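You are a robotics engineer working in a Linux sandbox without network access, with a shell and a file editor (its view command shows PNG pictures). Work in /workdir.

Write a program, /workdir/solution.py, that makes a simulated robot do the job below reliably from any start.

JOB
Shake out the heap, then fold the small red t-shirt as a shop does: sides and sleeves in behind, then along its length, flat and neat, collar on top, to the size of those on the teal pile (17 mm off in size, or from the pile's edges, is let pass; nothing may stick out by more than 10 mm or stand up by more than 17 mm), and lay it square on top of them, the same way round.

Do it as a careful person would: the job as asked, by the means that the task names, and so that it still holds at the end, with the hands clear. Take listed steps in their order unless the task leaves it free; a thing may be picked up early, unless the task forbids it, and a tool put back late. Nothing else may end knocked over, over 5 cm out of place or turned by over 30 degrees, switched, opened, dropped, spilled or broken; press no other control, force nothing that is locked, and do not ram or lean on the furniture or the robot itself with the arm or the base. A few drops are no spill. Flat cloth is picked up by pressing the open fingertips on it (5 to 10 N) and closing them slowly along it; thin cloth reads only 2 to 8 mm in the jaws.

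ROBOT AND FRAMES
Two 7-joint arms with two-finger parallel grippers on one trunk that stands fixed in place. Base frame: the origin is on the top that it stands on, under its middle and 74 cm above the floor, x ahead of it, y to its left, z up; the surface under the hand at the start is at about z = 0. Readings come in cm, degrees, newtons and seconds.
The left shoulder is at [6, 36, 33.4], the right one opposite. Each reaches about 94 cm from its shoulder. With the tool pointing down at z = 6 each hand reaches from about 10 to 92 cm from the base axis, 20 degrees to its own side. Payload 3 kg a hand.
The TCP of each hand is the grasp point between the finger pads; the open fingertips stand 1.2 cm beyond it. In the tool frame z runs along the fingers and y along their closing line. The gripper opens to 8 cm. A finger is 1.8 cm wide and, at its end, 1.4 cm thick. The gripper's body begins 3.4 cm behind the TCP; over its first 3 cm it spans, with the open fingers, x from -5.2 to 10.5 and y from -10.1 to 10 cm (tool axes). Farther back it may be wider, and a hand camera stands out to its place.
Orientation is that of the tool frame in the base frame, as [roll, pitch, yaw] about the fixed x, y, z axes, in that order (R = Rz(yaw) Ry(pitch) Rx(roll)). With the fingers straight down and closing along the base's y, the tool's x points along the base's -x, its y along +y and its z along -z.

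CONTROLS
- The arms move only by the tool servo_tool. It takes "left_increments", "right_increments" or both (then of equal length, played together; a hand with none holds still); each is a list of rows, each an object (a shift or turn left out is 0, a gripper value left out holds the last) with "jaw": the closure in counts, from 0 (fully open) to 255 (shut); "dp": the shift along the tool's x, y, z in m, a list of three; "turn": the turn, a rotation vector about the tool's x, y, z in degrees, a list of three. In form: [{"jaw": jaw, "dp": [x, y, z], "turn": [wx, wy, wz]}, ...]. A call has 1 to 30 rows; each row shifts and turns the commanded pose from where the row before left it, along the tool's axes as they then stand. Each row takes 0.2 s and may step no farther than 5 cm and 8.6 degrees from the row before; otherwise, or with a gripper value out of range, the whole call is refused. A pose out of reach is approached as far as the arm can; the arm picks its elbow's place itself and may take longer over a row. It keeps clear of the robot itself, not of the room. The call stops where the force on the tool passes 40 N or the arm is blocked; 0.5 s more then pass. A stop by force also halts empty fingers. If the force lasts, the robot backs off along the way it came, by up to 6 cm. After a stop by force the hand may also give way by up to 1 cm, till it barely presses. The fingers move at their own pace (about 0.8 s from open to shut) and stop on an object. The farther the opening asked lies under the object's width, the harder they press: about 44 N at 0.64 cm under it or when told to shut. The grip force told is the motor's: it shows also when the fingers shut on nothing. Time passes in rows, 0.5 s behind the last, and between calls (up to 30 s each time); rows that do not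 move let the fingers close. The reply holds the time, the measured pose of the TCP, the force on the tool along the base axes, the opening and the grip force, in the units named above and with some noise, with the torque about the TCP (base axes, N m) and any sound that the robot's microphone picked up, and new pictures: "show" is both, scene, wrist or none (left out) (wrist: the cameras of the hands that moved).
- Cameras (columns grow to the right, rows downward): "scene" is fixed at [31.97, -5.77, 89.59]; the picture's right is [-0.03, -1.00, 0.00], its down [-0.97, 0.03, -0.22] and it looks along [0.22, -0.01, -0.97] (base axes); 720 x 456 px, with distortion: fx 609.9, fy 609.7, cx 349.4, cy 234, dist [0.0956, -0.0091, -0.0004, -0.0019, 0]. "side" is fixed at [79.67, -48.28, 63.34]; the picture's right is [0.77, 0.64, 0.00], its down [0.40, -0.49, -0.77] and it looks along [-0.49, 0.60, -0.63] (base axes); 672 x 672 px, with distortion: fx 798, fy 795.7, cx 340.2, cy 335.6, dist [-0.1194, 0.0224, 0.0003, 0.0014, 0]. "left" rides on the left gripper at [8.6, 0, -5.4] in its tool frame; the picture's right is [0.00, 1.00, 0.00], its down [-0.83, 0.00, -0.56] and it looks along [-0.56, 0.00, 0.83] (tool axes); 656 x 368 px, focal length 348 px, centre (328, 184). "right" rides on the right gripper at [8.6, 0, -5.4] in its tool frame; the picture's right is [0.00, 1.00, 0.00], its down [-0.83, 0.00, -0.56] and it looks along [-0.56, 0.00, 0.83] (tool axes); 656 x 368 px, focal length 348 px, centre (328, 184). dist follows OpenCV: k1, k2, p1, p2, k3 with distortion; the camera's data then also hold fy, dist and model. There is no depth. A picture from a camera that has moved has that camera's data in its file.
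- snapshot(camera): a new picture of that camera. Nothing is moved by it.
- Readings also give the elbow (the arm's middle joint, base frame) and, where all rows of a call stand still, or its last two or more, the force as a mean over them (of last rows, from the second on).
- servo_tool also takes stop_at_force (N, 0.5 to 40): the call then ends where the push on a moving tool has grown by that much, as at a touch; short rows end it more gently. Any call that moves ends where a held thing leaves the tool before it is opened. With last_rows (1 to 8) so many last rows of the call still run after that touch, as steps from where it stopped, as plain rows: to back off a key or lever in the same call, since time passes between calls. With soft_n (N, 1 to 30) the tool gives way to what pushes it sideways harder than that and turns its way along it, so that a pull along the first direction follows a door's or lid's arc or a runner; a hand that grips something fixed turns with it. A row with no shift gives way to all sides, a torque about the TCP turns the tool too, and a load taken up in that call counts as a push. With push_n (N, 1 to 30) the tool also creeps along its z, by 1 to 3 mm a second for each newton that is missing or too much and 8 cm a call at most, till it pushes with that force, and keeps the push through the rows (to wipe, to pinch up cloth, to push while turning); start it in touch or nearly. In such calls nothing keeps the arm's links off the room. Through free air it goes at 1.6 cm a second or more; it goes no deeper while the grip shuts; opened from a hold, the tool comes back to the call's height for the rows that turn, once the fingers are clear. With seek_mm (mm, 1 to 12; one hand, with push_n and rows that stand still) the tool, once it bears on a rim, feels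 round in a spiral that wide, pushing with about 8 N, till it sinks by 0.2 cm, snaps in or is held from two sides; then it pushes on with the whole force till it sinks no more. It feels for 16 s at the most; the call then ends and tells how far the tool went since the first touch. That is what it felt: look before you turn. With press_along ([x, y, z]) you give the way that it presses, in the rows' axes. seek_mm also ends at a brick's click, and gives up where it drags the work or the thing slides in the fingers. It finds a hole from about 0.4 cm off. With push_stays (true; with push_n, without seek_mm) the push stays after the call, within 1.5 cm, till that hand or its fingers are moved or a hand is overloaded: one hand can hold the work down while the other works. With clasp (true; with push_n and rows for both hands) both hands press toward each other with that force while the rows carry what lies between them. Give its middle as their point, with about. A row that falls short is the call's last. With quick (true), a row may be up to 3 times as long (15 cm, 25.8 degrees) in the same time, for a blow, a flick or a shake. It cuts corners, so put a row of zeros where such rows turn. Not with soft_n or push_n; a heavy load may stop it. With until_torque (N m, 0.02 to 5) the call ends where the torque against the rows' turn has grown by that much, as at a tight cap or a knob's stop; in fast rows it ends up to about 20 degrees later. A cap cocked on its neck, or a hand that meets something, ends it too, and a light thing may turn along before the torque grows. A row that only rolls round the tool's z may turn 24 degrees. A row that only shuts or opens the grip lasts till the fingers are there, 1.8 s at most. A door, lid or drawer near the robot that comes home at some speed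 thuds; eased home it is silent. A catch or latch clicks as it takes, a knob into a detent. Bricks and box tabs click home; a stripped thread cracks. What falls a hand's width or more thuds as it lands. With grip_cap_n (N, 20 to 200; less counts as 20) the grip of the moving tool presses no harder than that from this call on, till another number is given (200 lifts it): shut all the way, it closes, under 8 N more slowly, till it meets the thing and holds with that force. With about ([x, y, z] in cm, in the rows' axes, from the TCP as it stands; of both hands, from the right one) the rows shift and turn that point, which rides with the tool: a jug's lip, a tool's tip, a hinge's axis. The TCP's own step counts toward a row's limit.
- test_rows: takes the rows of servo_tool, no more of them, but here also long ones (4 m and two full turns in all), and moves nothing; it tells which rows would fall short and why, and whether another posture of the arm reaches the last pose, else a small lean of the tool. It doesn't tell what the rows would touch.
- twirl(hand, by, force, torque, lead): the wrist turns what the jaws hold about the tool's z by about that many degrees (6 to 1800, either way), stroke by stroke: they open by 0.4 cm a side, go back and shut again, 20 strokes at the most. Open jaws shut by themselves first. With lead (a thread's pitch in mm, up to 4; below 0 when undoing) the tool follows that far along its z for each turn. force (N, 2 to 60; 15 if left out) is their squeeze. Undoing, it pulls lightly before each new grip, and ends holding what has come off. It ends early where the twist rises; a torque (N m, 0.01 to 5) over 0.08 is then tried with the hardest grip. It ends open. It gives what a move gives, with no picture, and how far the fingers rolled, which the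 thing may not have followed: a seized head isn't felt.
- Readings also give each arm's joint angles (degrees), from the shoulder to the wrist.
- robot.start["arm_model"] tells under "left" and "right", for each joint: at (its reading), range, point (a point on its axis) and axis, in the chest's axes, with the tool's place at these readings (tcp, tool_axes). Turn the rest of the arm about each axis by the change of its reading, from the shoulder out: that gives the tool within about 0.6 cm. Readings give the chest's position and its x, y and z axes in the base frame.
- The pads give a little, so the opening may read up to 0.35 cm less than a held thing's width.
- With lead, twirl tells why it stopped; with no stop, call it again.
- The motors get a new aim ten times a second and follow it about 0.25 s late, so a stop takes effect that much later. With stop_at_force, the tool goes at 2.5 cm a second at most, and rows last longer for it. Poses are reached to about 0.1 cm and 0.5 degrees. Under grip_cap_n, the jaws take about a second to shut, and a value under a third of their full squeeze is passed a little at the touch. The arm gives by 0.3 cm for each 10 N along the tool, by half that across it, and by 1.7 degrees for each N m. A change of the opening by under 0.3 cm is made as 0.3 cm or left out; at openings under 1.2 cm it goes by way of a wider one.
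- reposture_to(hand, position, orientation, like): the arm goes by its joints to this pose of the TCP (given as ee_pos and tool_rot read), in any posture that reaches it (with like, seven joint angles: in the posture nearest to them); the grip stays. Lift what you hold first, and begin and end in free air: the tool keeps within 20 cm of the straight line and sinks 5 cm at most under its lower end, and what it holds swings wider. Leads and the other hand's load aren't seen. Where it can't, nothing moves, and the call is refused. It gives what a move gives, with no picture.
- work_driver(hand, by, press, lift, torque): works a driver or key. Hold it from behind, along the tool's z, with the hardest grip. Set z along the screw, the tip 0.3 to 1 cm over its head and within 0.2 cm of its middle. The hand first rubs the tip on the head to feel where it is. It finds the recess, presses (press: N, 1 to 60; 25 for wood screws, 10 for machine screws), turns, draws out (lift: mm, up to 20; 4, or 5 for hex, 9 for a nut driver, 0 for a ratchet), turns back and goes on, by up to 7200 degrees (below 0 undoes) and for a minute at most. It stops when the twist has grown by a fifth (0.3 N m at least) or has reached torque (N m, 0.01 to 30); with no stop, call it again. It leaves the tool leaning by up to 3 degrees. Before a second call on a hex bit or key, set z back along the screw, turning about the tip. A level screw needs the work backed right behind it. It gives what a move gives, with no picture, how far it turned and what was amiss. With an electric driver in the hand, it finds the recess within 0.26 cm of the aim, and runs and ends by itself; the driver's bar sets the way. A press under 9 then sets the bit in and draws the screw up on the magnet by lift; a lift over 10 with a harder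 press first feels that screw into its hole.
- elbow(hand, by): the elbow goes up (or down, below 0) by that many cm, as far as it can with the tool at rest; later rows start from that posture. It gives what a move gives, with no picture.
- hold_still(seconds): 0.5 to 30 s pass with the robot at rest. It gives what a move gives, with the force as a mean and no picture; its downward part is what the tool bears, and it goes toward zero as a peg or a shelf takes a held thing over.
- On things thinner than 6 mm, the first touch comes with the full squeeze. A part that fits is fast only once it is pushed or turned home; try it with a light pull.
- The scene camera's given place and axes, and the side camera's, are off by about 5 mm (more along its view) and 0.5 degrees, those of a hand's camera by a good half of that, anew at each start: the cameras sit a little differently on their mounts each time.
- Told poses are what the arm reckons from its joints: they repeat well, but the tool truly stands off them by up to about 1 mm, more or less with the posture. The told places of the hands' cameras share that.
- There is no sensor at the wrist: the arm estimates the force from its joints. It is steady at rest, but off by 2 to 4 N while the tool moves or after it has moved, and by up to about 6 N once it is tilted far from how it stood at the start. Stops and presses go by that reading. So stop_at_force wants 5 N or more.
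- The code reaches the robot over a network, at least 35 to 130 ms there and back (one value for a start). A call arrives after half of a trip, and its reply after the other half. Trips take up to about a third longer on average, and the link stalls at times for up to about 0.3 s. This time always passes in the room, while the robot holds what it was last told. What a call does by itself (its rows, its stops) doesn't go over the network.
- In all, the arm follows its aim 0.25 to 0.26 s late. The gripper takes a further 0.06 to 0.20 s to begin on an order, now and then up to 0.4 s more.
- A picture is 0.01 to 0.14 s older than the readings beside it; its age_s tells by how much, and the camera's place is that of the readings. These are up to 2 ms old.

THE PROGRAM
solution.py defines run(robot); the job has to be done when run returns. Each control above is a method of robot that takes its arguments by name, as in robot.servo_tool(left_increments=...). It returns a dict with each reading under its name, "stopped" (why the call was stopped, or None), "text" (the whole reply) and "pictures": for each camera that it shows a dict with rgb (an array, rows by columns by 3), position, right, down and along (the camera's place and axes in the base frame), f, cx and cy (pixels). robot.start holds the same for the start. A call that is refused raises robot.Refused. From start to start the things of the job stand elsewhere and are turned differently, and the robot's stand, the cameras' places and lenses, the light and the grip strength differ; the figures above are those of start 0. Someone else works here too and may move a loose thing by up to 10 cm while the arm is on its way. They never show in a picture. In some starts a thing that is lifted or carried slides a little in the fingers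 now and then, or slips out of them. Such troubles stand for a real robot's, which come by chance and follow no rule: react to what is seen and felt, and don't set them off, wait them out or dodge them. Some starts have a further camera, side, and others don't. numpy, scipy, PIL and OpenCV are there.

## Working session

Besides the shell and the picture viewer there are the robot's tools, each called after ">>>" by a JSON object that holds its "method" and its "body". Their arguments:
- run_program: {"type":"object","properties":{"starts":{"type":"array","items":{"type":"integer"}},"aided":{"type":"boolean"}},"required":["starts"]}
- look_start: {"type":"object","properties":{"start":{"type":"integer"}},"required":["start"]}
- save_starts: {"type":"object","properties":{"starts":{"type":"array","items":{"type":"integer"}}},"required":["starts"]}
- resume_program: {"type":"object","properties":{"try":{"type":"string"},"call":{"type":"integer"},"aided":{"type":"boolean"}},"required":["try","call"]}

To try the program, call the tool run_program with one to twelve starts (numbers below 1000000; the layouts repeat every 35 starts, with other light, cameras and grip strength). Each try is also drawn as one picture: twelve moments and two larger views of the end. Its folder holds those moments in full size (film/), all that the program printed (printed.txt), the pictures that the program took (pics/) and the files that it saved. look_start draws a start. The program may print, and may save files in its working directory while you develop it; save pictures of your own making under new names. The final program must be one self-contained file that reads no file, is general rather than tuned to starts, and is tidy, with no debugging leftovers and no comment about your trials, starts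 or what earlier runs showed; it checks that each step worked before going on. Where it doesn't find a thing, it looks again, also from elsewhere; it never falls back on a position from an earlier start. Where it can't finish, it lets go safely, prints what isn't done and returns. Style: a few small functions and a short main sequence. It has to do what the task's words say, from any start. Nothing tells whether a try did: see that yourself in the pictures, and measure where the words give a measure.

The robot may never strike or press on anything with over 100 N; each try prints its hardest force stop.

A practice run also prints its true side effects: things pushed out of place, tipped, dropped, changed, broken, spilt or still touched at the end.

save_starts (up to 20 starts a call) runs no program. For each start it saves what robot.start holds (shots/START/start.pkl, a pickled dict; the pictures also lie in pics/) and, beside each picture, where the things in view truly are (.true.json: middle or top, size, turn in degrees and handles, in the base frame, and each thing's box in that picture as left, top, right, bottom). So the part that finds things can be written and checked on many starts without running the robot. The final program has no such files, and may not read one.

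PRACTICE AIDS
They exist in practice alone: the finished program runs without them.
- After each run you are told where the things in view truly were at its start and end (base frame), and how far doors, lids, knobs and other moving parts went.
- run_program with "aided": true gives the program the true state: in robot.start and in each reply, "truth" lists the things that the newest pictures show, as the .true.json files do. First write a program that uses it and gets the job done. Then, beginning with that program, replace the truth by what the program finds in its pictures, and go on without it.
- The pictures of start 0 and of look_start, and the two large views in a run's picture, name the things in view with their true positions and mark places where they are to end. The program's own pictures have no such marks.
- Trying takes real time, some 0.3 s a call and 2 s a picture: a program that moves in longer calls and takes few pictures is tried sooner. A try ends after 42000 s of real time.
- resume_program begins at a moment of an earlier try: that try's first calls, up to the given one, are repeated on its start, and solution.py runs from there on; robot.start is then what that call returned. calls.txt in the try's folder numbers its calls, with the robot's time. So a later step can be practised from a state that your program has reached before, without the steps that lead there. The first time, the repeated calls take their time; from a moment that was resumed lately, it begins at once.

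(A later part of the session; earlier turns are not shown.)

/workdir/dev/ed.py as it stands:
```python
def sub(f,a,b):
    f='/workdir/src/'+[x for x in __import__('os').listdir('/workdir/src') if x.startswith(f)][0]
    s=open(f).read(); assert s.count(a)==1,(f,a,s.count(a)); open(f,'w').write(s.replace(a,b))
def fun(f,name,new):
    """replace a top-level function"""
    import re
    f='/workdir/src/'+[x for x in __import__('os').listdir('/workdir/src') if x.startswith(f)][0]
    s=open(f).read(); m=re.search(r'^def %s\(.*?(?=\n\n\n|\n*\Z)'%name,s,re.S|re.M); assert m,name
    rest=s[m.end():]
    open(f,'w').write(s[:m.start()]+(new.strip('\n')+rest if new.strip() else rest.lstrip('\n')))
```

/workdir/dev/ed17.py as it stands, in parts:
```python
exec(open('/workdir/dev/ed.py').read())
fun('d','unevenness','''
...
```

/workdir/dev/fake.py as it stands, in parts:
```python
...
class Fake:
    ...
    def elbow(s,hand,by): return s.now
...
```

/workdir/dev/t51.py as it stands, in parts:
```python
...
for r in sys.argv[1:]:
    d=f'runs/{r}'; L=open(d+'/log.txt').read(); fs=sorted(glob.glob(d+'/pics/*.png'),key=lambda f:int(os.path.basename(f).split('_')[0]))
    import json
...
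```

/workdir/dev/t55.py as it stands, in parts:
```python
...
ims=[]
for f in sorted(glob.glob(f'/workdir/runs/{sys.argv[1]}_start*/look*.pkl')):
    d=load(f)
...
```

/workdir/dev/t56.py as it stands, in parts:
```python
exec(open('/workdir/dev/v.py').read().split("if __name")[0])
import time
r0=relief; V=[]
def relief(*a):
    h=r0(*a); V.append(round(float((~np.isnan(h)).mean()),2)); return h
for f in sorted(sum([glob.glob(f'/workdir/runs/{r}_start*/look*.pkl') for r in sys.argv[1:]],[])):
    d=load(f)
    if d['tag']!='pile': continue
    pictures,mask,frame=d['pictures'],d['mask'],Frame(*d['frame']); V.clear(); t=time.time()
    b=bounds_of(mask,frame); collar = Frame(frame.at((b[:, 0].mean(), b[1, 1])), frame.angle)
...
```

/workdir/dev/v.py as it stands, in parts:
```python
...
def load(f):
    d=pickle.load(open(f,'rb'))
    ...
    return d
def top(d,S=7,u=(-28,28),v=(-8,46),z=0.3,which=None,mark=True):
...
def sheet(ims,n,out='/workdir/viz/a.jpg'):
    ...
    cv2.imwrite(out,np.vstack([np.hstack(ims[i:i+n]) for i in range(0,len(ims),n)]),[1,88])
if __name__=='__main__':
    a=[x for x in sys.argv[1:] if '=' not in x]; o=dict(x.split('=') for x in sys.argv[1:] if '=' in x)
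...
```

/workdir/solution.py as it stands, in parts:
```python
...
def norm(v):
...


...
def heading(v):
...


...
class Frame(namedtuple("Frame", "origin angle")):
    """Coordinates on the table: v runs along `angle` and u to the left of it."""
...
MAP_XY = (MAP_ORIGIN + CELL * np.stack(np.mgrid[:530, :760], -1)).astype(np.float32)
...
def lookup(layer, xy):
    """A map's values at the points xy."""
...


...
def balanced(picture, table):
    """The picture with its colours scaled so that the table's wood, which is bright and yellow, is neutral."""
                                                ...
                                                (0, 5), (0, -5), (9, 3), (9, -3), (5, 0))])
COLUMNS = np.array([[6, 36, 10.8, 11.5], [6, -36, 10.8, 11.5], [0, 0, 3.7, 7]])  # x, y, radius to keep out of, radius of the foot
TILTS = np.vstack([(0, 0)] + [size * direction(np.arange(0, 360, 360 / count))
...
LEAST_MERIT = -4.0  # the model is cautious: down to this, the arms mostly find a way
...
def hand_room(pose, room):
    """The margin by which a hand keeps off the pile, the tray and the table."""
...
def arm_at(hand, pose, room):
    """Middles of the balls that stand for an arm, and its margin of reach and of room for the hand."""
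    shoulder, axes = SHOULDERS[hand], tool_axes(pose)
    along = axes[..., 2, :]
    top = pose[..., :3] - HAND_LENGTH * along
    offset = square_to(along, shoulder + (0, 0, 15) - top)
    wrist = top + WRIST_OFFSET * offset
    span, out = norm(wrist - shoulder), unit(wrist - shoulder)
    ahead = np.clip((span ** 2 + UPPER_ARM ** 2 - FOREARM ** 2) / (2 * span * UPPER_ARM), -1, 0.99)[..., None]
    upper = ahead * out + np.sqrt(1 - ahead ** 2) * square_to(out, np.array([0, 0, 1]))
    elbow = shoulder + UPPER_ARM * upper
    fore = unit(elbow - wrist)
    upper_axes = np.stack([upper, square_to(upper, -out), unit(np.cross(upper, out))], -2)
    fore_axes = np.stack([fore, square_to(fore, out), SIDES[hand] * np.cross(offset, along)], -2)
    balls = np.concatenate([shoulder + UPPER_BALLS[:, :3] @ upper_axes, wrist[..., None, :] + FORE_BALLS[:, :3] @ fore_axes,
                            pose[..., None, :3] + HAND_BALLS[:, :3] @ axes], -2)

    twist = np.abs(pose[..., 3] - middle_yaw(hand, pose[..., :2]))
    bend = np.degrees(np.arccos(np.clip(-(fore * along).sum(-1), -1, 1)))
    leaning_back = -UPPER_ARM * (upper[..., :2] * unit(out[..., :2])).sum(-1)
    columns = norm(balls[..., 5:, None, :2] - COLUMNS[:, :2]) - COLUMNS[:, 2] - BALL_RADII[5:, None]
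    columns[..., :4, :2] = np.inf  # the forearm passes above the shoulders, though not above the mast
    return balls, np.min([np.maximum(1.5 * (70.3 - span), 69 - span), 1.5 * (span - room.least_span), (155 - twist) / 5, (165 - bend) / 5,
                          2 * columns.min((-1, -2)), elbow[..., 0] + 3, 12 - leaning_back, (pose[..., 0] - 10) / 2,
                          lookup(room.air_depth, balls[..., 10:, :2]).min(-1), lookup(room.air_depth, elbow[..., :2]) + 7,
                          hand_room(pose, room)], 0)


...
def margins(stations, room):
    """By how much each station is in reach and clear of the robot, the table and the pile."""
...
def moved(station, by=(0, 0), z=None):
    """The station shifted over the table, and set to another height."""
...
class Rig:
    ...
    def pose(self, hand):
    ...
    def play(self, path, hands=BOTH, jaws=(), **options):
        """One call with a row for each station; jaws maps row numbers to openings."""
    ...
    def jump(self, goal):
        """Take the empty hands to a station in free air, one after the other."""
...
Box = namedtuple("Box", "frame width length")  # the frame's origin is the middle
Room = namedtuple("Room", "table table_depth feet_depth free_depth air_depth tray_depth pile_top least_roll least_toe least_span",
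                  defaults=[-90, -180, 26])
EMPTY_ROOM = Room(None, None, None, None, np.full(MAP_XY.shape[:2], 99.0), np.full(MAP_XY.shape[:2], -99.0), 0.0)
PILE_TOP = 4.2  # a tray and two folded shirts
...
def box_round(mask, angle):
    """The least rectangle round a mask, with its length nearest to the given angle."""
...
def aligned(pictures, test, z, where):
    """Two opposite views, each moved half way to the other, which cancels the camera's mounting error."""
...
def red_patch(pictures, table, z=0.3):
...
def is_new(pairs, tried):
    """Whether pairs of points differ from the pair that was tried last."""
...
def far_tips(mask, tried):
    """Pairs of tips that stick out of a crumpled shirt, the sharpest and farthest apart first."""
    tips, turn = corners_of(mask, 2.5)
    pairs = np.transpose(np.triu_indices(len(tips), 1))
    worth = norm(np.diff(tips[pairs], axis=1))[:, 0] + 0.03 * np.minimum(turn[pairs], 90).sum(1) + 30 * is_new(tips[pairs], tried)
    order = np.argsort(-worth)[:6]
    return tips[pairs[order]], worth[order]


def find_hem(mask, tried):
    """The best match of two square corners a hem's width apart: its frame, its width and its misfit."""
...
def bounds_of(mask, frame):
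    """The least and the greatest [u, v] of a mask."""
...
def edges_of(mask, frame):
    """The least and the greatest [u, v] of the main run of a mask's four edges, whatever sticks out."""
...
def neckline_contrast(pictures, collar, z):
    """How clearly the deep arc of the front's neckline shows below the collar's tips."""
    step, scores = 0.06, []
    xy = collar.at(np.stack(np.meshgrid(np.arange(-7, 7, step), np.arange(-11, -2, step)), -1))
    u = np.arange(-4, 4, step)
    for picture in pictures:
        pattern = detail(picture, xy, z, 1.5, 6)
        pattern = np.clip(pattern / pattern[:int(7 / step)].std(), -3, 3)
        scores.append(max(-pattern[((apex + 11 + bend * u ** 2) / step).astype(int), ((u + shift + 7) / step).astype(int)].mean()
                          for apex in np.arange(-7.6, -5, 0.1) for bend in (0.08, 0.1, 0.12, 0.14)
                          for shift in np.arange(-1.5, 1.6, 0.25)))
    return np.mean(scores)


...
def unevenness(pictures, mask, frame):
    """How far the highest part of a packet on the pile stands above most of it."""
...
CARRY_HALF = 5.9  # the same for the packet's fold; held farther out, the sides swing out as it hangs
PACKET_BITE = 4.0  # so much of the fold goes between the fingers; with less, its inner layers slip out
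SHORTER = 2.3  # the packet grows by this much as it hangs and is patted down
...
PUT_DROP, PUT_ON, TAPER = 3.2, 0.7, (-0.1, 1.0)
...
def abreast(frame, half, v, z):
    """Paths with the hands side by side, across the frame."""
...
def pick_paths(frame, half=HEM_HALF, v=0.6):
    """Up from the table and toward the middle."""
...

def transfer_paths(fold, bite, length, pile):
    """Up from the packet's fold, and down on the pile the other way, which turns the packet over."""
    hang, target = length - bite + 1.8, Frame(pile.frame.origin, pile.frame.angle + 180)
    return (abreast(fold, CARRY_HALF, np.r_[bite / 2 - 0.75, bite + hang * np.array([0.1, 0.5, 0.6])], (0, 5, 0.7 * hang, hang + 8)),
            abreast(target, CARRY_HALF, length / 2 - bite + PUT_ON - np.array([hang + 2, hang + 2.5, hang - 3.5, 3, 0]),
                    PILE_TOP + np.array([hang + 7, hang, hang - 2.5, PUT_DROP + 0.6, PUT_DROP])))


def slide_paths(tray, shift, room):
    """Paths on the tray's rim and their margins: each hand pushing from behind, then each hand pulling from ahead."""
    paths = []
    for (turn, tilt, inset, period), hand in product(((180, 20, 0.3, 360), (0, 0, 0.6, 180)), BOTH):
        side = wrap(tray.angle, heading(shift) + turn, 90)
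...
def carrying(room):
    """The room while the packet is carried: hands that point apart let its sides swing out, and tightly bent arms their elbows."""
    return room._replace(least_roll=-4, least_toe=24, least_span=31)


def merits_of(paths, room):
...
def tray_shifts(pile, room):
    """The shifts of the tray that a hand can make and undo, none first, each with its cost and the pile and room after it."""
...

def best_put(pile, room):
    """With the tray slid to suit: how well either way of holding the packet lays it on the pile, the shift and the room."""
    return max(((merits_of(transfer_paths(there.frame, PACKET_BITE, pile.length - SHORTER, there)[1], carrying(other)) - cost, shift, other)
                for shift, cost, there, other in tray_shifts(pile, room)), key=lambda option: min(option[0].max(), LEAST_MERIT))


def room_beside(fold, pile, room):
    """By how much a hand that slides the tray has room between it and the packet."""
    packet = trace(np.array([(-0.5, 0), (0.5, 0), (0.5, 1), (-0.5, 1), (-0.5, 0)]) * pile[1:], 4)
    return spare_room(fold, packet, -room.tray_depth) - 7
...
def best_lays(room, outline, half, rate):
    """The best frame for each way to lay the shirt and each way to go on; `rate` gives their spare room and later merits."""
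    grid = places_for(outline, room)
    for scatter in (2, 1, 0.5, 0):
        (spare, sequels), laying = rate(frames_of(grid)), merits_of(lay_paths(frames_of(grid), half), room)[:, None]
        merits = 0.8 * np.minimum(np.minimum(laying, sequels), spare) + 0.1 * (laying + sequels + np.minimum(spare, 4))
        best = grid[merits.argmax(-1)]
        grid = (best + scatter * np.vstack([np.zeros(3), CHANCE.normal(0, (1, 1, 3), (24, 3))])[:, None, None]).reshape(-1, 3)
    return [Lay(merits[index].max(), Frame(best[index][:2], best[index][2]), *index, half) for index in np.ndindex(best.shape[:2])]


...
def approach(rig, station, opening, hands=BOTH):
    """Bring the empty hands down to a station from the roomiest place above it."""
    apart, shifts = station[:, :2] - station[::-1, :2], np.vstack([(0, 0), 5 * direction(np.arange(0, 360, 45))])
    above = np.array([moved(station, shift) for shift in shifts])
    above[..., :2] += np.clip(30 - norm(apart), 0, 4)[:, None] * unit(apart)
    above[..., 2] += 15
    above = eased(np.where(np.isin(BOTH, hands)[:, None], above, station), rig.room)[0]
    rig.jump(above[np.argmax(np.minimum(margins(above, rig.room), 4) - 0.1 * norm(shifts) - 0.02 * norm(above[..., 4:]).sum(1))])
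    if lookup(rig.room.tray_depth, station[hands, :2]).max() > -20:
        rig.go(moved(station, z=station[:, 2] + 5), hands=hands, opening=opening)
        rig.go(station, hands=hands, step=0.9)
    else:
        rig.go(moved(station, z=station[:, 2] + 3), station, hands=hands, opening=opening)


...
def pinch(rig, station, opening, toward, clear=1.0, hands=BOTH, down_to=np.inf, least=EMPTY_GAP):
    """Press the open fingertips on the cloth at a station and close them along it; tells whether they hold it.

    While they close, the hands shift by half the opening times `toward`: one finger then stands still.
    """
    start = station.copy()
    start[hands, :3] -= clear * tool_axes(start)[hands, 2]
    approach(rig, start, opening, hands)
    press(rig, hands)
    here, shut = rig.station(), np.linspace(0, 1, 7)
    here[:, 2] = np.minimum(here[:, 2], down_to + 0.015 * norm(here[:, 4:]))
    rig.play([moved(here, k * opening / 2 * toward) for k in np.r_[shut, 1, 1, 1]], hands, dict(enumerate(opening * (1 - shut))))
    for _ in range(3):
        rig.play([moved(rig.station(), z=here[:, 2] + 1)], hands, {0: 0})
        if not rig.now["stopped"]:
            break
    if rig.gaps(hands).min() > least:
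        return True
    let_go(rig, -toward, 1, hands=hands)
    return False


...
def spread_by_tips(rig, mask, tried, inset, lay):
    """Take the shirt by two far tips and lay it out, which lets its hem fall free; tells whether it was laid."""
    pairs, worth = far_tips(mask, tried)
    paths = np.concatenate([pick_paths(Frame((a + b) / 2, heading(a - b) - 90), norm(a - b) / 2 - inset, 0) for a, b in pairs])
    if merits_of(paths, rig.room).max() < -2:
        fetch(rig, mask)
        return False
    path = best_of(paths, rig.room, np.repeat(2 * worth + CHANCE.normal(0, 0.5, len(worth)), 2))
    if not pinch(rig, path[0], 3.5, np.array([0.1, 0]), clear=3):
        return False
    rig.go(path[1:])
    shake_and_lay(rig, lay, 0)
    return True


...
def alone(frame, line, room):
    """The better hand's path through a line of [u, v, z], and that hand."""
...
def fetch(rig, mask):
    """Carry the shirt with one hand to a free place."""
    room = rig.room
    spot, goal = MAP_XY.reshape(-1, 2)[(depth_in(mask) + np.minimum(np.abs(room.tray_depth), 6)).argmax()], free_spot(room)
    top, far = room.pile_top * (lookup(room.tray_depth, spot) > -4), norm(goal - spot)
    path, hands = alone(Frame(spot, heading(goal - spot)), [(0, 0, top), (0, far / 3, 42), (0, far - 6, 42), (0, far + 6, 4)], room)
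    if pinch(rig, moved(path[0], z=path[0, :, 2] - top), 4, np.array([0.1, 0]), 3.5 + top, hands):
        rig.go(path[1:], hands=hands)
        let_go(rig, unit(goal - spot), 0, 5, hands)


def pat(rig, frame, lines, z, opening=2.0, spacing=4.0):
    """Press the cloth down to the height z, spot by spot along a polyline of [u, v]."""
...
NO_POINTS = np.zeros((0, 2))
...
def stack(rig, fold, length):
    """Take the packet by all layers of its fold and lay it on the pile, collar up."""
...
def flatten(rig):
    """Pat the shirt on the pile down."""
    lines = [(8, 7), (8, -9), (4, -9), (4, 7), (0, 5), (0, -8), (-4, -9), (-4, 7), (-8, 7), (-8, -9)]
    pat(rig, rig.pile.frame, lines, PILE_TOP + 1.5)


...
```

```bash
cd /workdir && for s in 287 291 297 302 303; do grep "^#" runs/048_start$s/log.txt | grep -v stop_at_force | grep -B2 -A1 "force on the tool" | sed -e 's/real [0-9]* clk [0-9.]* //; s/ J .*//; s/, /,/g' | cut -c1-200; echo; done
```

```text
#112 l [13.2,-13.7,0.4,-30.6,-11.8,7.2] F[1.2,2.3,6.5] g3.37 r [35.8,-36.3,0.5,149.3,-11.7,7.4] F[0.5,-1.0,2.7] g3.34 None ['push_n'] 7 servo
#113 l [13.2,-13.7,0.4,-30.6,-11.9,7.2] F[-0.3,4.1,5.9] g3.37 r [35.7,-36.2,0.5,149.3,-12.0,7.5] F[-0.2,0.0,3.0] g3.34 None ['push_n'] 4 servo
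#114 l [13.8,-12.8,0.4,-30.6,-11.9,7.0] F[0.6,1.5,1.8] g0.4 r [36.4,-35.2,0.4,149.2,-11.5,7.3] F[2.1,0.1,23.6] g0.35 stopped in row 7 (right hand): the force on the tool passed  [] 10 servo
#115 l [13.8,-12.7,1.3,-30.6,-11.9,7.0] F[-0.6,1.9,-0.6] g0.4 r [36.3,-35.2,1.5,149.2,-11.5,7.3] F[1.1,0.2,0.4] g0.35 None [] 1 servo

#97 l [32.9,13.5,0.3,-33.1,0.1,-0.6] F[-0.1,-1.2,2.1] g3.36 r [62.8,3.3,0.3,147.0,0.3,-0.1] F[-2.8,0.2,6.0] g3.42 None ['push_n'] 7 servo
#98 l [32.9,13.5,0.2,-33.1,0.1,-0.6] F[-2.4,0.7,8.1] g3.37 r [62.8,3.3,0.3,147.0,0.3,-0.1] F[-2.6,0.2,8.1] g3.42 None ['push_n'] 4 servo
#99 l [32.0,12.2,0.3,-33.3,0.2,-0.2] F[0.7,0.0,1.7] g0.22 r [62.0,2.0,0.4,146.9,0.6,0.2] F[-0.6,1.8,4.5] g0.49 stopped in row 10 (left hand): the force on the tool passed  [] 10 servo
#100 l [32.0,12.1,1.1,-33.3,0.2,-0.1] F[0.3,-0.1,-3.3] g0.22 r [62.0,2.0,1.2,146.9,0.5,0.2] F[-1.2,0.5,0.2] g0.27 None [] 1 servo

#119 l [25.9,13.8,0.5,-115.9,8.8,17.9] F[-3.4,3.3,15.4] g3.33 r [18.3,-17.1,0.6,64.1,-13.6,-28.6] F[0.5,-0.5,10.6] g3.39 None ['push_n'] 7 servo
#120 l [25.9,13.7,0.6,-115.8,8.8,18.0] F[-1.3,0.4,4.6] g3.34 r [18.3,-17.1,0.7,64.2,-13.6,-28.7] F[0.2,-0.1,3.7] g3.39 None ['push_n'] 4 servo
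#121 l [27.3,13.0,0.6,-116.0,8.5,17.9] F[-1.0,0.5,2.3] g0.32 r [19.7,-17.8,0.7,64.3,-13.7,-28.8] F[-1.4,-0.2,2.4] g0.27 stopped in row 9 (right hand): the force on the tool passed  [] 10 servo
#122 l [27.2,13.1,1.5,-116.0,8.5,17.9] F[-0.8,1.8,-0.2] g0.3 r [19.7,-17.8,1.6,64.3,-13.7,-28.7] F[-0.6,-0.6,-2.4] g0.27 None [] 1 servo

#97 l [30.3,12.8,0.3,-31.0,-0.1,-0.5] F[0.8,0.8,7.6] g3.36 r [61.4,3.3,0.3,148.8,-0.1,-0.1] F[-0.2,-1.7,6.3] g3.38 None ['push_n'] 7 servo
#98 l [30.4,12.8,0.3,-31.0,-0.1,-0.6] F[0.9,-0.9,3.0] g3.36 r [61.4,3.2,0.3,148.8,-0.1,-0.1] F[0.3,-0.9,6.1] g3.36 None ['push_n'] 4 servo
#99 l [29.6,11.5,0.3,-30.7,-0.0,-0.4] F[0.2,-0.4,4.8] g0.23 r [60.7,2.1,0.3,148.7,0.2,0.3] F[1.2,-0.2,1.7] g0.25 stopped in row 8 (left hand): the force on the tool passed i [] 10 servo
#100 l [29.6,11.6,1.2,-30.6,-0.0,-0.4] F[0.2,0.3,-0.6] g0.23 r [60.7,2.0,1.2,148.8,0.2,0.3] F[0.9,-0.3,0.1] g0.25 None [] 1 servo
--
#115 l [14.8,-12.7,0.4,-30.7,-8.3,5.0] F[3.1,1.4,6.5] g3.46 r [37.0,-35.4,0.4,149.4,-8.1,5.6] F[2.3,-0.1,2.6] g3.38 None ['push_n'] 7 servo
#116 l [14.8,-12.7,0.4,-30.6,-8.2,5.1] F[1.6,1.5,6.0] g3.46 r [37.0,-35.4,0.4,149.4,-8.2,5.5] F[1.4,-0.4,1.7] g3.38 None ['push_n'] 4 servo
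#117 l [15.3,-11.9,0.4,-30.6,-8.3,4.7] F[0.6,0.6,2.1] g0.27 r [37.5,-34.6,0.4,149.0,-8.0,5.2] F[0.4,0.9,7.5] g0.23 stopped in row 7 (right hand): the force on the tool passed  [] 10 servo
#118 l [15.3,-11.8,1.3,-30.6,-8.4,4.7] F[0.2,-0.2,0.4] g0.27 r [37.6,-34.6,1.4,149.1,-8.0,5.1] F[0.6,0.1,-1.7] g0.23 None [] 1 servo

#110 l [20.3,-7.2,16.0,-29.8,-8.6,4.9] F[-0.2,-0.7,-0.8] g2.38 r [42.9,-29.0,16.0,149.9,-0.1,0.3] F[0.2,-1.3,-1.8] g2.46 None ['hand','position','orientation','like'] 0 repos
#112 l [16.6,-10.8,1.0,-29.9,-8.7,4.9] F[-0.1,-1.1,0.5] g3.35 r [39.5,-32.5,1.1,150.5,-0.1,-0.2] F[-1.0,-1.3,-1.9] g3.35 None [] 4 servo
#113 l [16.6,-10.7,0.4,-29.8,-8.3,5.0] F[0.8,-1.5,1.0] g3.35 r [39.5,-32.5,0.3,150.6,0.2,0.3] F[0.6,0.6,0.9] g3.35 stopped in row 7 (right hand): the force on the tool passed  ['push_n'] 7 servo
#114 l [16.5,-10.7,0.4,-29.8,-8.2,5.0] F[1.1,-1.1,4.3] g3.39 r [39.6,-32.5,0.3,150.6,0.2,0.4] F[0.2,-0.6,0.9] g3.35 None ['push_n'] 4 servo
#115 l [16.6,-10.7,0.4,-29.7,-8.1,5.1] F[0.1,-1.2,1.0] g3.35 r [39.6,-32.4,0.2,150.7,0.4,0.7] F[-0.4,0.2,1.8] g3.35 stopped in row 1 (right hand): the force on the tool passed  [] 10 servo
#116 l [16.6,-10.7,1.3,-29.7,-8.1,5.0] F[0.3,-0.2,0.1] g0.23 r [39.6,-32.4,1.2,150.7,0.3,0.6] F[0.7,-0.1,-2.1] g0.2 None [] 1 servo
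```

```bash
cd /workdir && cat > dev/ed18.py <<'E'
exec(open('/workdir/dev/ed.py').read())
sub('c','''COLUMNS = np.array([[6, 36, 10.8, 11.5], [6, -36, 10.8, 11.5], [0, 0, 3.7, 7]])  # x, y, radius to keep out of, radius of the foot''',
'''# The shoulders' columns and the mast: x, y, the radius to keep out of and that of the foot.
COLUMNS = np.array([[6, 36, 10.8, 11.5], [6, -36, 10.8, 11.5], [0, 0, 3.7, 7]])''')
sub('c','''    return balls, np.min([np.maximum(1.5 * (70.3 - span), 69 - span), 1.5 * (span - room.least_span), (155 - twist) / 5, (165 - bend) / 5,
                          2 * columns.min((-1, -2)), elbow[..., 0] + 3, 12 - leaning_back, (pose[..., 0] - 10) / 2,
                          lookup(room.air_depth, balls[..., 10:, :2]).min(-1), lookup(room.air_depth, elbow[..., :2]) + 7,
                          hand_room(pose, room)], 0)''',
'''    reach = [np.maximum(1.5 * (70.3 - span), 69 - span), 1.5 * (span - room.least_span), (155 - twist) / 5, (165 - bend) / 5]
    trunk = [2 * columns.min((-1, -2)), elbow[..., 0] + 3, 12 - leaning_back, (pose[..., 0] - 10) / 2]
    air = [lookup(room.air_depth, balls[..., 10:, :2]).min(-1), lookup(room.air_depth, elbow[..., :2]) + 7]
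    return balls, np.min([*reach, *trunk, *air, hand_room(pose, room)], 0)''')
sub('d','''Room = namedtuple("Room", "table table_depth feet_depth free_depth air_depth tray_depth pile_top least_roll least_toe least_span",
                  defaults''','''Room = namedtuple("Room", "table table_depth feet_depth free_depth air_depth tray_depth pile_top "
                          "least_roll least_toe least_span", defaults''')
sub('d','''.sum(1) + 30 * is_new(tips[pairs], tried)''','''.sum(1)
    worth += 30 * is_new(tips[pairs], tried)''')
sub('d','''        scores.append(max(-pattern[((apex + 11 + bend * u ** 2) / step).astype(int), ((u + shift + 7) / step).astype(int)].mean()
                          for apex in np.arange(-7.6, -5, 0.1) for bend in (0.08, 0.1, 0.12, 0.14)
                          for shift in np.arange(-1.5, 1.6, 0.25)))''','''        scores.append(-pattern[rows, columns].mean(1).min())''')
sub('d','''    u = np.arange(-4, 4, step)
''','''    u = np.arange(-4, 4, step)
    shapes = product(np.arange(-7.6, -5, 0.1), (0.08, 0.1, 0.12, 0.14), np.arange(-1.5, 1.6, 0.25))
    lines = np.stack([(apex + 11 + bend * u ** 2, u + shift + 7) for apex, bend, shift in shapes], 1)
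    rows, columns = (lines / step).astype(int)
''')
fun('e','transfer_paths','''
def transfer_paths(fold, bite, length, pile):
    """Up from the packet's fold, and down on the pile the other way, which turns the packet over.

    The hanging ends sweep in low over the pile's edge, so that they trail and do not double under.
    """
    hang, target = length - bite + 1.8, Frame(pile.frame.origin, pile.frame.angle + 180)
    up = np.array([(bite / 2 - 0.75, 0), (bite + 0.1 * hang, 5), (bite + hang / 2, 0.7 * hang), (bite + 0.6 * hang, hang + 8)])
    down = np.array([(-hang - 2, hang + 7), (-hang - 2.5, hang), (3.5 - hang, hang - 2.5), (-3, PUT_DROP + 0.6), (0, PUT_DROP)])
    down += length / 2 - bite + PUT_ON, PILE_TOP
    return abreast(fold, CARRY_HALF, *up.T), abreast(target, CARRY_HALF, *down.T)
''')
sub('e','The room while the packet is carried: hands that point apart let its sides swing out, and tightly bent arms their elbows.','The room for carrying the packet: its sides swing out if the hands point apart, and elbows if arms bend tightly.')
fun('e','best_put','''
def best_put(pile, room):
    """With the tray slid to suit: how well either way of holding the packet lays it on the pile, the shift and the room."""
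    options = []
    for shift, cost, there, other in tray_shifts(pile, room):
        put = transfer_paths(there.frame, PACKET_BITE, pile.length - SHORTER, there)[1]
        options.append((merits_of(put, carrying(other)) - cost, shift, other))
    return max(options, key=lambda option: min(option[0].max(), LEAST_MERIT))
''')
sub('e',''', *index, half) for index in''',''', *index, half)
            for index in''')
sub('f','''    rig.jump(above[np.argmax(np.minimum(margins(above, rig.room), 4) - 0.1 * norm(shifts) - 0.02 * norm(above[..., 4:]).sum(1))])''',
'''    costs = 0.1 * norm(shifts) + 0.02 * norm(above[..., 4:]).sum(1)
    rig.jump(above[np.argmax(np.minimum(margins(above, rig.room), 4) - costs)])''')
sub('f','''    rig.play([moved(here, k * opening / 2 * toward) for k in np.r_[shut, 1, 1, 1]], hands, dict(enumerate(opening * (1 - shut))))''',
'''    path = [moved(here, k * opening / 2 * toward) for k in np.r_[shut, 1, 1, 1]]
    rig.play(path, hands, dict(enumerate(opening * (1 - shut))))''')
sub('f','''    path, hands = alone(Frame(spot, heading(goal - spot)), [(0, 0, top), (0, far / 3, 42), (0, far - 6, 42), (0, far + 6, 4)], room)''',
'''    line = [(0, 0, top), (0, far / 3, 42), (0, far - 6, 42), (0, far + 6, 4)]
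    path, hands = alone(Frame(spot, heading(goal - spot)), line, room)''')
sub('f','''    paths = np.concatenate([pick_paths(Frame((a + b) / 2, heading(a - b) - 90), norm(a - b) / 2 - inset, 0) for a, b in pairs])
    if merits_of(paths, rig.room).max() < -2:''','''    paths = [path for a, b in pairs for path in pick_paths(Frame((a + b) / 2, heading(a - b) - 90), norm(a - b) / 2 - inset, 0)]
    if not paths or merits_of(np.array(paths), rig.room).max() < -2:''')
sub('g','''    pat(rig, rig.pile.frame, lines, PILE_TOP + 1.5)''','''    with suppress(Trouble):  # the last check tells whether it lies flat
        pat(rig, rig.pile.frame, lines, PILE_TOP + 1.5)''')
E
python dev/ed18.py; sh dev/final.sh; python dev/fake.py all | tail -3 & python dev/t56.py 048 | head -4; python - <<'E'
exec(open('/workdir/solution.py').read())
m=norm(MAP_XY-(40,0))<12; print(far_tips(m,NO_POINTS), find_hem(m,NO_POINTS)); print(far_tips(m,np.ones((2,2))))
E
wait
```

```text
unused global {'CUFF_HIGH', 'CUFF_LOW'}
1487 lines; longest 128 0
048_start284 0.9 [0.05, 0.2, 0.57, 0.65, 0.55, 0.15, 0.09, 0.09, 0.06] 5s 7.9 neck 0.99
048_start287 0.7 [0.08, 0.11, 0.17, 0.75, 0.78, 0.72, 0.14, 0.07, 0.06] 4s 8.1 neck 2.09
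048_start290 1.3 [0.09, 0.09, 0.09, 0.08, 0.08, 0.08, 0.22, 0.36, 0.21] 5s 7.9 neck 2.00
048_start291 0.7 [0.05, 0.05, 0.06, 0.09, 0.2, 0.72, 0.73, 0.43, 0.1] 5s 7.9 neck 2.32
(array([], shape=(0, 2, 2), dtype=float64), array([], dtype=float64)) (None, 0, inf)
(array([], shape=(0, 2, 2), dtype=float64), array([], dtype=float64))
Setback: the shirt is not square on the pile
Not done: the red shirt does not lie neatly folded on the pile.
```

>>> {"method": "run_program", "body": {"starts": [315,316,317,318,319,320,321,322,323,324,325,326]}}

```text
start 315: the program ran to its end; ended at 398 s after 200 calls; force stops 0; side effects: none; picture: runs/049_start315/film.png
truly, at the start (base frame, cm): small red t-shirt middle [55.9, -9.7, 3.1], its own corners (two of the hem, then the upper outer ends) [[59.1, -8.6, 0.8], [56.6, -7.9, 0.1], [50.1, -1.1, 0.1], [58.6, -19.7, 0.2]], the middle of its top edge [51.5, -11.4, 0.2], 21% lying open; folded teal t-shirt middle [54.7, 26.7, 3.6], turned 68.0 degrees; folded teal t-shirt middle [53.8, 26.4, 1.5], turned 65.0 degrees; t-shirt tray middle [54.1, 26.5, 0.5], turned 66.0 degrees
truly, at the end (base frame, cm): small red t-shirt middle [56.5, 26.2, 5.9], its own corners (two of the hem, then the upper outer ends) [[44.9, 26.7, 4.8], [48.4, 31.7, 5.0], [52.6, 22.9, 6.5], [56.5, 31.3, 5.8]], the middle of its top edge [45.5, 30.3, 4.8], 26% lying open; folded teal t-shirt middle [54.7, 26.7, 3.6], turned 68.0 degrees; folded teal t-shirt middle [53.8, 26.4, 1.5], turned 65.0 degrees; t-shirt tray middle [54.1, 26.5, 0.5], turned 66.0 degrees
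The red shirt lies folded on the pile.

start 316: the program ran to its end; ended at 380 s after 206 calls; force stops 3, the hardest at 72 N; side effects: none; picture: runs/049_start316/film.png
truly, at the start (base frame, cm): small red t-shirt middle [56.5, -6.5, 3.1], its own corners (two of the hem, then the upper outer ends) [[59.4, -4.7, 0.8], [56.7, -4.6, 0.1], [48.8, 0.4, 0.1], [61.6, -15.6, 0.2]], the middle of its top edge [52.7, -9.3, 0.2], 21% lying open; folded teal t-shirt middle [48.5, 34.9, 3.6], turned 112.0 degrees; folded teal t-shirt middle [47.7, 33.6, 1.5], turned 110.0 degrees; t-shirt tray middle [48.2, 34.3, 0.5], turned 111.0 degrees
truly, at the end (base frame, cm): small red t-shirt middle [49.2, 35.3, 5.9], its own corners (two of the hem, then the upper outer ends) [[43.9, 26.6, 4.8], [39.0, 36.1, 5.5], [46.9, 30.7, 5.6], [43.7, 34.8, 6.5]], the middle of its top edge [37.7, 32.3, 4.8], 28% lying open; folded teal t-shirt middle [48.5, 34.9, 3.6], turned 112.0 degrees; folded teal t-shirt middle [47.7, 33.6, 1.5], turned 110.0 degrees; t-shirt tray middle [48.2, 34.3, 0.5], turned 111.0 degrees
The red shirt lies folded on the pile.

start 317: the program ran to its end; ended at 411 s after 195 calls; force stops 1, the hardest at 46 N; side effects: none; picture: runs/049_start317/film.png
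truly, at the start (base frame, cm): small red t-shirt middle [53.0, -3.0, 3.1], its own corners (two of the hem, then the upper outer ends) [[56.1, -1.6, 0.8], [53.5, -1.1, 0.1], [46.7, 5.3, 0.1], [56.3, -12.8, 0.2]], the middle of its top edge [48.7, -5.0, 0.2], 22% lying open; folded teal t-shirt middle [54.5, 29.7, 3.6], turned 87.0 degrees; folded teal t-shirt middle [53.3, 29.3, 1.5], turned 84.0 degrees; t-shirt tray middle [53.9, 29.3, 0.5], turned 86.0 degrees
truly, at the end (base frame, cm): small red t-shirt middle [56.1, 29.3, 5.8], its own corners (two of the hem, then the upper outer ends) [[45.1, 26.5, 4.9], [47.4, 33.5, 6.1], [52.7, 24.9, 6.1], [53.2, 33.2, 5.8]], the middle of its top edge [44.5, 30.4, 4.8], 27% lying open; folded teal t-shirt middle [54.5, 29.7, 3.6], turned 87.0 degrees; folded teal t-shirt middle [53.3, 29.3, 1.5], turned 84.0 degrees; t-shirt tray middle [53.9, 29.3, 0.5], turned 86.0 degrees
The red shirt lies folded on the pile.

start 318: the program ran to its end; ended at 1461 s after 817 calls; force stops 0; side effects: none; picture: runs/049_start318/film.png
truly, at the start (base frame, cm): small red t-shirt middle [52.9, 5.7, 3.1], its own corners (two of the hem, then the upper outer ends) [[56.0, 7.0, 0.8], [53.4, 7.6, 0.1], [46.6, 14.0, 0.1], [56.1, -4.1, 0.2]], the middle of its top edge [48.6, 3.8, 0.2], 22% lying open; folded teal t-shirt middle [37.0, 48.9, 3.6], turned 99.0 degrees; folded teal t-shirt middle [36.0, 48.8, 1.5], turned 96.0 degrees; t-shirt tray middle [36.6, 48.4, 0.5], turned 98.0 degrees
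truly, at the end (base frame, cm): small red t-shirt middle [37.4, 48.0, 5.8], its own corners (two of the hem, then the upper outer ends) [[28.4, 42.9, 4.8], [28.8, 51.6, 5.6], [31.5, 51.3, 6.1], [32.6, 48.3, 5.6]], the middle of its top edge [25.8, 45.9, 4.8], 27% lying open; folded teal t-shirt middle [37.1, 48.9, 3.6], turned 99.0 degrees; folded teal t-shirt middle [36.0, 48.8, 1.5], turned 96.0 degrees; t-shirt tray middle [36.6, 48.4, 0.5], turned 98.0 degrees
Setback: the shirt does not come to lie flat
The red shirt lies folded on the pile.

start 319: the program ran to its end; ended at 3701 s after 2032 calls; force stops 5, the hardest at 57 N; side effects: none; picture: runs/049_start319/film.png
truly, at the start (base frame, cm): small red t-shirt middle [49.7, 8.1, 3.1], its own corners (two of the hem, then the upper outer ends) [[50.2, 11.5, 0.8], [48.4, 9.5, 0.1], [39.4, 7.0, 0.1], [59.8, 5.9, 0.2]], the middle of its top edge [49.2, 3.4, 0.2], 21% lying open
truly, at the end (base frame, cm): small red t-shirt middle [26.2, 17.7, 5.9], its own corners (two of the hem, then the upper outer ends) [[25.4, 8.9, 4.8], [21.0, 10.8, 5.5], [22.2, 14.7, 5.6], [25.2, 12.4, 6.1]], the middle of its top edge [22.4, 6.4, 4.8], 27% lying open; folded teal t-shirt middle [25.8, 16.5, 3.6], turned 167.0 degrees; folded teal t-shirt middle [26.2, 15.1, 1.5], turned 165.0 degrees; t-shirt tray middle [26.1, 15.8, 0.5], turned 166.0 degrees
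Setback: the shirt is not square on the pile
Setback: a part of the shirt sticks out
Setback: a part of the shirt sticks out
Setback: the shirt is not square on the pile
The red shirt lies folded on the pile.

start 320: the program ran to its end; ended at 398 s after 213 calls; force stops 0; side effects: none; picture: runs/049_start320/film.png
truly, at the start (base frame, cm): small red t-shirt middle [55.0, -20.4, 3.1], its own corners (two of the hem, then the upper outer ends) [[58.1, -18.9, 0.8], [55.5, -18.5, 0.1], [48.5, -12.3, 0.1], [58.6, -30.1, 0.2]], the middle of its top edge [50.8, -22.5, 0.2], 21% lying open; folded teal t-shirt middle [60.7, 16.0, 3.6], turned 78.0 degrees; folded teal t-shirt middle [59.6, 15.8, 1.5], turned 76.0 degrees; t-shirt tray middle [60.1, 15.7, 0.5], turned 77.0 degrees
truly, at the end (base frame, cm): small red t-shirt middle [62.3, 16.4, 5.9], its own corners (two of the hem, then the upper outer ends) [[51.7, 16.3, 5.0], [53.6, 20.8, 5.8], [59.9, 12.7, 6.0], [61.4, 21.1, 6.5]], the middle of its top edge [50.8, 17.9, 4.8], 26% lying open; folded teal t-shirt middle [60.7, 16.0, 3.6], turned 78.0 degrees; folded teal t-shirt middle [59.6, 15.8, 1.5], turned 76.0 degrees; t-shirt tray middle [60.1, 15.7, 0.5], turned 77.0 degrees
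The red shirt lies folded on the pile.

start 321: the program ran to its end; ended at 975 s after 517 calls; force stops 0; side effects: none; picture: runs/049_start321/film.png
truly, at the start (base frame, cm): small red t-shirt middle [58.3, -13.8, 3.1], its own corners (two of the hem, then the upper outer ends) [[61.6, -12.9, 0.8], [59.0, -12.0, 0.1], [53.0, -4.9, 0.1], [60.4, -24.0, 0.2]], the middle of its top edge [53.8, -15.3, 0.2], 21% lying open; folded teal t-shirt middle [57.7, 18.8, 3.6], turned 84.0 degrees; folded teal t-shirt middle [56.4, 18.3, 1.5], turned 81.0 degrees; t-shirt tray middle [57.2, 18.4, 0.5], turned 82.0 degrees
truly, at the end (base frame, cm): small red t-shirt middle [58.5, 18.6, 5.8], its own corners (two of the hem, then the upper outer ends) [[48.1, 15.6, 5.4], [50.2, 23.0, 5.6], [54.8, 13.6, 6.1], [55.5, 24.4, 5.6]], the middle of its top edge [46.7, 20.2, 4.8], 27% lying open; folded teal t-shirt middle [57.7, 18.8, 3.6], turned 84.0 degrees; folded teal t-shirt middle [56.4, 18.3, 1.5], turned 81.0 degrees; t-shirt tray middle [57.2, 18.4, 0.5], turned 82.0 degrees
Setback: the shirt is not of the pile's size
The red shirt lies folded on the pile.

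start 322: the program ran to its end; ended at 406 s after 199 calls; force stops 1, the hardest at 59 N; side effects: none; picture: runs/049_start322/film.png
truly, at the start (base frame, cm): small red t-shirt middle [52.5, -2.3, 3.1], its own corners (two of the hem, then the upper outer ends) [[55.9, -2.0, 0.8], [53.6, -0.7, 0.1], [49.2, 7.6, 0.1], [52.4, -12.6, 0.2]], the middle of its top edge [47.8, -2.8, 0.2], 22% lying open; folded teal t-shirt middle [53.8, 30.9, 3.6], turned 89.0 degrees; folded teal t-shirt middle [52.6, 30.2, 1.5], turned 86.0 degrees; t-shirt tray middle [53.3, 30.4, 0.5], turned 87.0 degrees
truly, at the end (base frame, cm): small red t-shirt middle [55.1, 30.2, 5.7], its own corners (two of the hem, then the upper outer ends) [[44.9, 24.7, 4.8], [45.1, 34.7, 5.4], [53.0, 26.0, 6.0], [52.1, 35.4, 5.6]], the middle of its top edge [43.8, 29.4, 4.9], 27% lying open; folded teal t-shirt middle [53.9, 30.8, 3.6], turned 89.0 degrees; folded teal t-shirt middle [52.6, 30.2, 1.5], turned 86.0 degrees; t-shirt tray middle [53.3, 30.4, 0.5], turned 87.0 degrees
The red shirt lies folded on the pile.

start 323: the program ran to its end; ended at 394 s after 196 calls; force stops 1, the hardest at 50 N; side effects: none; picture: runs/049_start323/film.png
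truly, at the start (base frame, cm): small red t-shirt middle [46.0, -3.9, 3.1], its own corners (two of the hem, then the upper outer ends) [[49.3, -3.6, 0.8], [47.0, -2.3, 0.1], [42.3, 5.8, 0.1], [46.2, -14.3, 0.2]], the middle of its top edge [41.3, -4.6, 0.2], 21% lying open; folded teal t-shirt middle [53.3, 27.8, 3.6], turned 88.0 degrees; folded teal t-shirt middle [52.0, 26.9, 1.5], turned 85.0 degrees; t-shirt tray middle [52.8, 27.4, 0.5], turned 87.0 degrees
truly, at the end (base frame, cm): small red t-shirt middle [54.6, 27.7, 5.9], its own corners (two of the hem, then the upper outer ends) [[45.3, 24.7, 5.2], [44.9, 31.9, 4.9], [51.1, 21.9, 6.2], [51.5, 31.4, 6.2]], the middle of its top edge [42.6, 29.4, 4.8], 27% lying open; folded teal t-shirt middle [53.3, 27.8, 3.6], turned 88.0 degrees; folded teal t-shirt middle [52.0, 26.9, 1.5], turned 85.0 degrees; t-shirt tray middle [52.8, 27.4, 0.5], turned 87.0 degrees
The red shirt lies folded on the pile.

start 324: the program ran to its end; ended at 397 s after 194 calls; force stops 0; side effects: none; picture: runs/049_start324/film.png
truly, at the start (base frame, cm): small red t-shirt middle [49.1, -13.0, 3.1], its own corners (two of the hem, then the upper outer ends) [[52.3, -13.9, 0.8], [50.6, -11.8, 0.1], [49.3, -2.6, 0.1], [45.5, -22.7, 0.2]], the middle of its top edge [44.5, -11.8, 0.2], 21% lying open; folded teal t-shirt middle [54.0, 29.9, 3.6], turned 87.0 degrees; folded teal t-shirt middle [52.7, 29.1, 1.5], turned 84.0 degrees; t-shirt tray middle [53.5, 29.5, 0.5], turned 86.0 degrees
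truly, at the end (base frame, cm): small red t-shirt middle [55.7, 30.2, 5.9], its own corners (two of the hem, then the upper outer ends) [[45.6, 27.5, 5.3], [45.9, 35.6, 5.2], [51.8, 26.9, 6.4], [53.5, 36.5, 5.8]], the middle of its top edge [44.0, 32.0, 4.8], 26% lying open; folded teal t-shirt middle [54.0, 29.9, 3.6], turned 87.0 degrees; folded teal t-shirt middle [52.7, 29.1, 1.5], turned 84.0 degrees; t-shirt tray middle [53.5, 29.5, 0.5], turned 86.0 degrees
The red shirt lies folded on the pile.

start 325: the program ran to its end; ended at 683 s after 374 calls; force stops 0; side effects: none; picture: runs/049_start325/film.png
truly, at the start (base frame, cm): small red t-shirt middle [59.2, -4.3, 3.1], its own corners (two of the hem, then the upper outer ends) [[60.4, -1.2, 0.8], [58.2, -2.7, 0.1], [48.9, -3.1, 0.1], [68.5, -8.9, 0.2]], the middle of its top edge [57.6, -8.8, 0.2], 22% lying open; folded teal t-shirt middle [26.2, 22.0, 3.6], turned 124.0 degrees
truly, at the end (base frame, cm): small red t-shirt middle [27.7, 22.6, 5.9], its own corners (two of the hem, then the upper outer ends) [[21.1, 13.7, 5.3], [16.3, 20.2, 4.9], [22.5, 22.8, 6.0], [26.5, 24.8, 5.5]], the middle of its top edge [19.9, 14.6, 5.4], 25% lying open; folded teal t-shirt middle [26.5, 21.9, 3.6], turned 124.0 degrees; folded teal t-shirt middle [25.8, 21.3, 1.5], turned 122.0 degrees; t-shirt tray middle [26.3, 21.3, 0.5], turned 123.0 degrees
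The red shirt lies folded on the pile.

start 326: the program ran to its end; ended at 551 s after 281 calls; force stops 0; side effects: none; picture: runs/049_start326/film.png
truly, at the start (base frame, cm): small red t-shirt middle [53.8, -6.5, 3.1], its own corners (two of the hem, then the upper outer ends) [[57.0, -5.3, 0.8], [54.4, -4.7, 0.1], [47.8, 1.9, 0.1], [56.8, -16.4, 0.2]], the middle of its top edge [49.5, -8.3, 0.2], 21% lying open; folded teal t-shirt middle [57.7, 28.2, 3.6], turned 86.0 degrees; folded teal t-shirt middle [56.5, 27.8, 1.5], turned 84.0 degrees; t-shirt tray middle [57.2, 27.8, 0.5], turned 85.0 degrees
truly, at the end (base frame, cm): small red t-shirt middle [59.1, 27.9, 5.9], its own corners (two of the hem, then the upper outer ends) [[49.7, 24.8, 5.2], [49.9, 32.5, 5.0], [57.6, 25.9, 6.2], [56.0, 23.7, 5.7]], the middle of its top edge [47.5, 28.4, 4.8], 26% lying open; folded teal t-shirt middle [57.7, 28.2, 3.6], turned 86.0 degrees; folded teal t-shirt middle [56.5, 27.8, 1.5], turned 84.0 degrees; t-shirt tray middle [57.2, 27.8, 0.5], turned 85.0 degrees
The red shirt lies folded on the pile.
```

```bash
cd /workdir; cp -r src dev/src_049; cp solution.py dev/final_049.py; ls runs/049_start316 runs/049_start316/film; sed -n 95,125p runs/049_start316/calls.txt | cut -c1-200; cat > dev/ver.py <<'E'
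"""ver.py RUN [starts]: measure the end state from the last two pictures against the true pile"""
exec(open('/workdir/dev/v.py').read().split("if __name")[0])
import json,os
def pics(d): return sorted(glob.glob(d+'/pics/*.png'),key=lambda f:int(os.path.basename(f).split('_')[0]))
def pic(f):
    j=json.load(open(f[:-4]+'.json')); p={k:np.asarray(j[k]) for k in ("position","right","down","along","f","cx","cy")}; p['rgb']=cv2.imread(f)[:,:,::-1].copy(); return p
def teal(s):
    d=pickle.load(open(f'/workdir/data/s{s%35}.pkl','rb')); top=max([x for x in d['truth'] if 'teal' in x['name']],key=lambda x:x['centre'][2]); return Frame(np.array(top['centre'][:2]),top['yaw']+90)
def measure(P,s,frame,label):
    T=np.load(f'/workdir/data/table{s%35}.npy'); P=aligned([balanced(p,T) for p in P],is_red,5.4,T); mask=red_patch(P,T,5.4)
    b,e=bounds_of(mask,frame),edges_of(mask,frame); off=b-np.outer((-.5,.5),(18.9,22.9)); un=unevenness(P,mask,frame)
    print(label,'size',b[1]-b[0]-(18.9,22.9),'edges',off.ravel(),'out',np.abs(b-e).ravel(),'up %.1f'%un,'turn %.0f'%(box_round(mask,frame.angle).frame.angle-frame.angle))
    im=top(dict(frame=tuple(frame),pictures=P,truth=None),10,(-15,15),(-16,16),5.6,mark=False); cv2.rectangle(im,(150-94,160-114),(150+94,160+114),(0,255,255),1); cv2.putText(im,label,(3,14),0,0.5,(0,0,0),1); return im
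if __name__=='__main__':
    ims=[]; o=dict(x.split('=') for x in sys.argv[2:] if '=' in x)
    for d in sorted(glob.glob(f'/workdir/runs/{sys.argv[1]}_start*')):
        s=int(d.split('start')[1]); t=eval(o[str(s)]) if str(s) in o else None
        ims.append(measure([pic(f) for f in pics(d)[-2:]],s,Frame(np.array(t[:2]),t[2]+90) if t else teal(s),str(s)))
    sheet(ims,6)
E
python dev/ver.py 049 325=26.5,21.9,124 319=25.8,16.5,167
```

```text
runs/049_start316:
calls.txt
film
film.png
pics
printed.txt
solution.py

runs/049_start316/film:
00_0s.png
01_21s.png
02_65s.png
03_88s.png
04_105s.png
05_125s.png
06_157s.png
07_192s.png
08_232s.png
09_275s.png
10_322s.png
11_380s.png
95 170.8 s reposture_to
96 170.9 s snapshot
97 174.1 s reposture_to
98 177.5 s reposture_to
99 177.6 s snapshot
100 182.1 s reposture_to
101 182.1 s snapshot
102 186.7 s reposture_to
103 189.2 s reposture_to
104 189.3 s test_rows
105 190.4 s servo_tool
106 190.5 s test_rows
107 192.3 s servo_tool
108 194.3 s servo_tool
109 195.7 s servo_tool
110 198.3 s servo_tool
111 199.1 s servo_tool
112 199.1 s test_rows
113 204.0 s servo_tool
114 206.5 s servo_tool
115 206.8 s test_rows
116 208.7 s servo_tool
117 211.6 s reposture_to
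118 214.2 s reposture_to
119 214.2 s snapshot
120 219.8 s reposture_to
121 219.9 s snapshot
122 222.3 s reposture_to
123 225.8 s reposture_to
124 225.8 s test_rows
125 227.2 s servo_tool
315 size [-0.6 -0.6] edges [ 0.1 -0.3 -0.5 -0.9] out [0.1 0.2 0.  0.5] up 0.5 turn 1
316 size [ 0.5 -0.3] edges [-0.6  0.2 -0.1 -0.1] out [0.2 0.2 0.4 0.8] up 0.6 turn 2
317 size [ 0.1 -0.5] edges [ 0.2 -0.5  0.3 -1. ] out [0.9 0.2 0.1 0.7] up 0.4 turn -2
318 size [-0.2  0.6] edges [1.2 0.3 1.  0.8] out [0.3 0.3 0.4 1.1] up 0.7 turn 2
319 size [-0.   0.3] edges [ 0.4 -0.5  0.4 -0.2] out [0.3 0.2 0.2 0.7] up 0.6 turn -4
320 size [-0.4 -0.7] edges [-0.5  0.2 -0.9 -0.5] out [0.1 0.1 0.2 1. ] up 0.7 turn 2
321 size [-0.1  0.3] edges [0.1 0.2 0.  0.5] out [0.2 0.2 0.3 0.8] up 0.6 turn -0
322 size [0.7 0. ] edges [ 0.6 -0.4  1.4 -0.4] out [0.1 0.3 0.9 1.4] up 0.3 turn 4
323 size [-0.6 -0.1] edges [-0.2  0.  -0.8 -0.1] out [0.1 0.1 0.2 0.6] up 0.6 turn 2
324 size [-0.5 -0. ] edges [-0.4 -0.6 -0.9 -0.6] out [0.3 0.2 0.2 1.1] up 0.5 turn -2
325 size [-0.3  0.4] edges [ 0.4 -0.4  0.  -0. ] out [0.1 0.4 1.1 1.4] up 0.5 turn 8
326 size [-0.4  0.5] edges [ 0.3 -0.6 -0.1 -0.1] out [0.2 0.4 0.6 1.3] up 0.7 turn 6
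```

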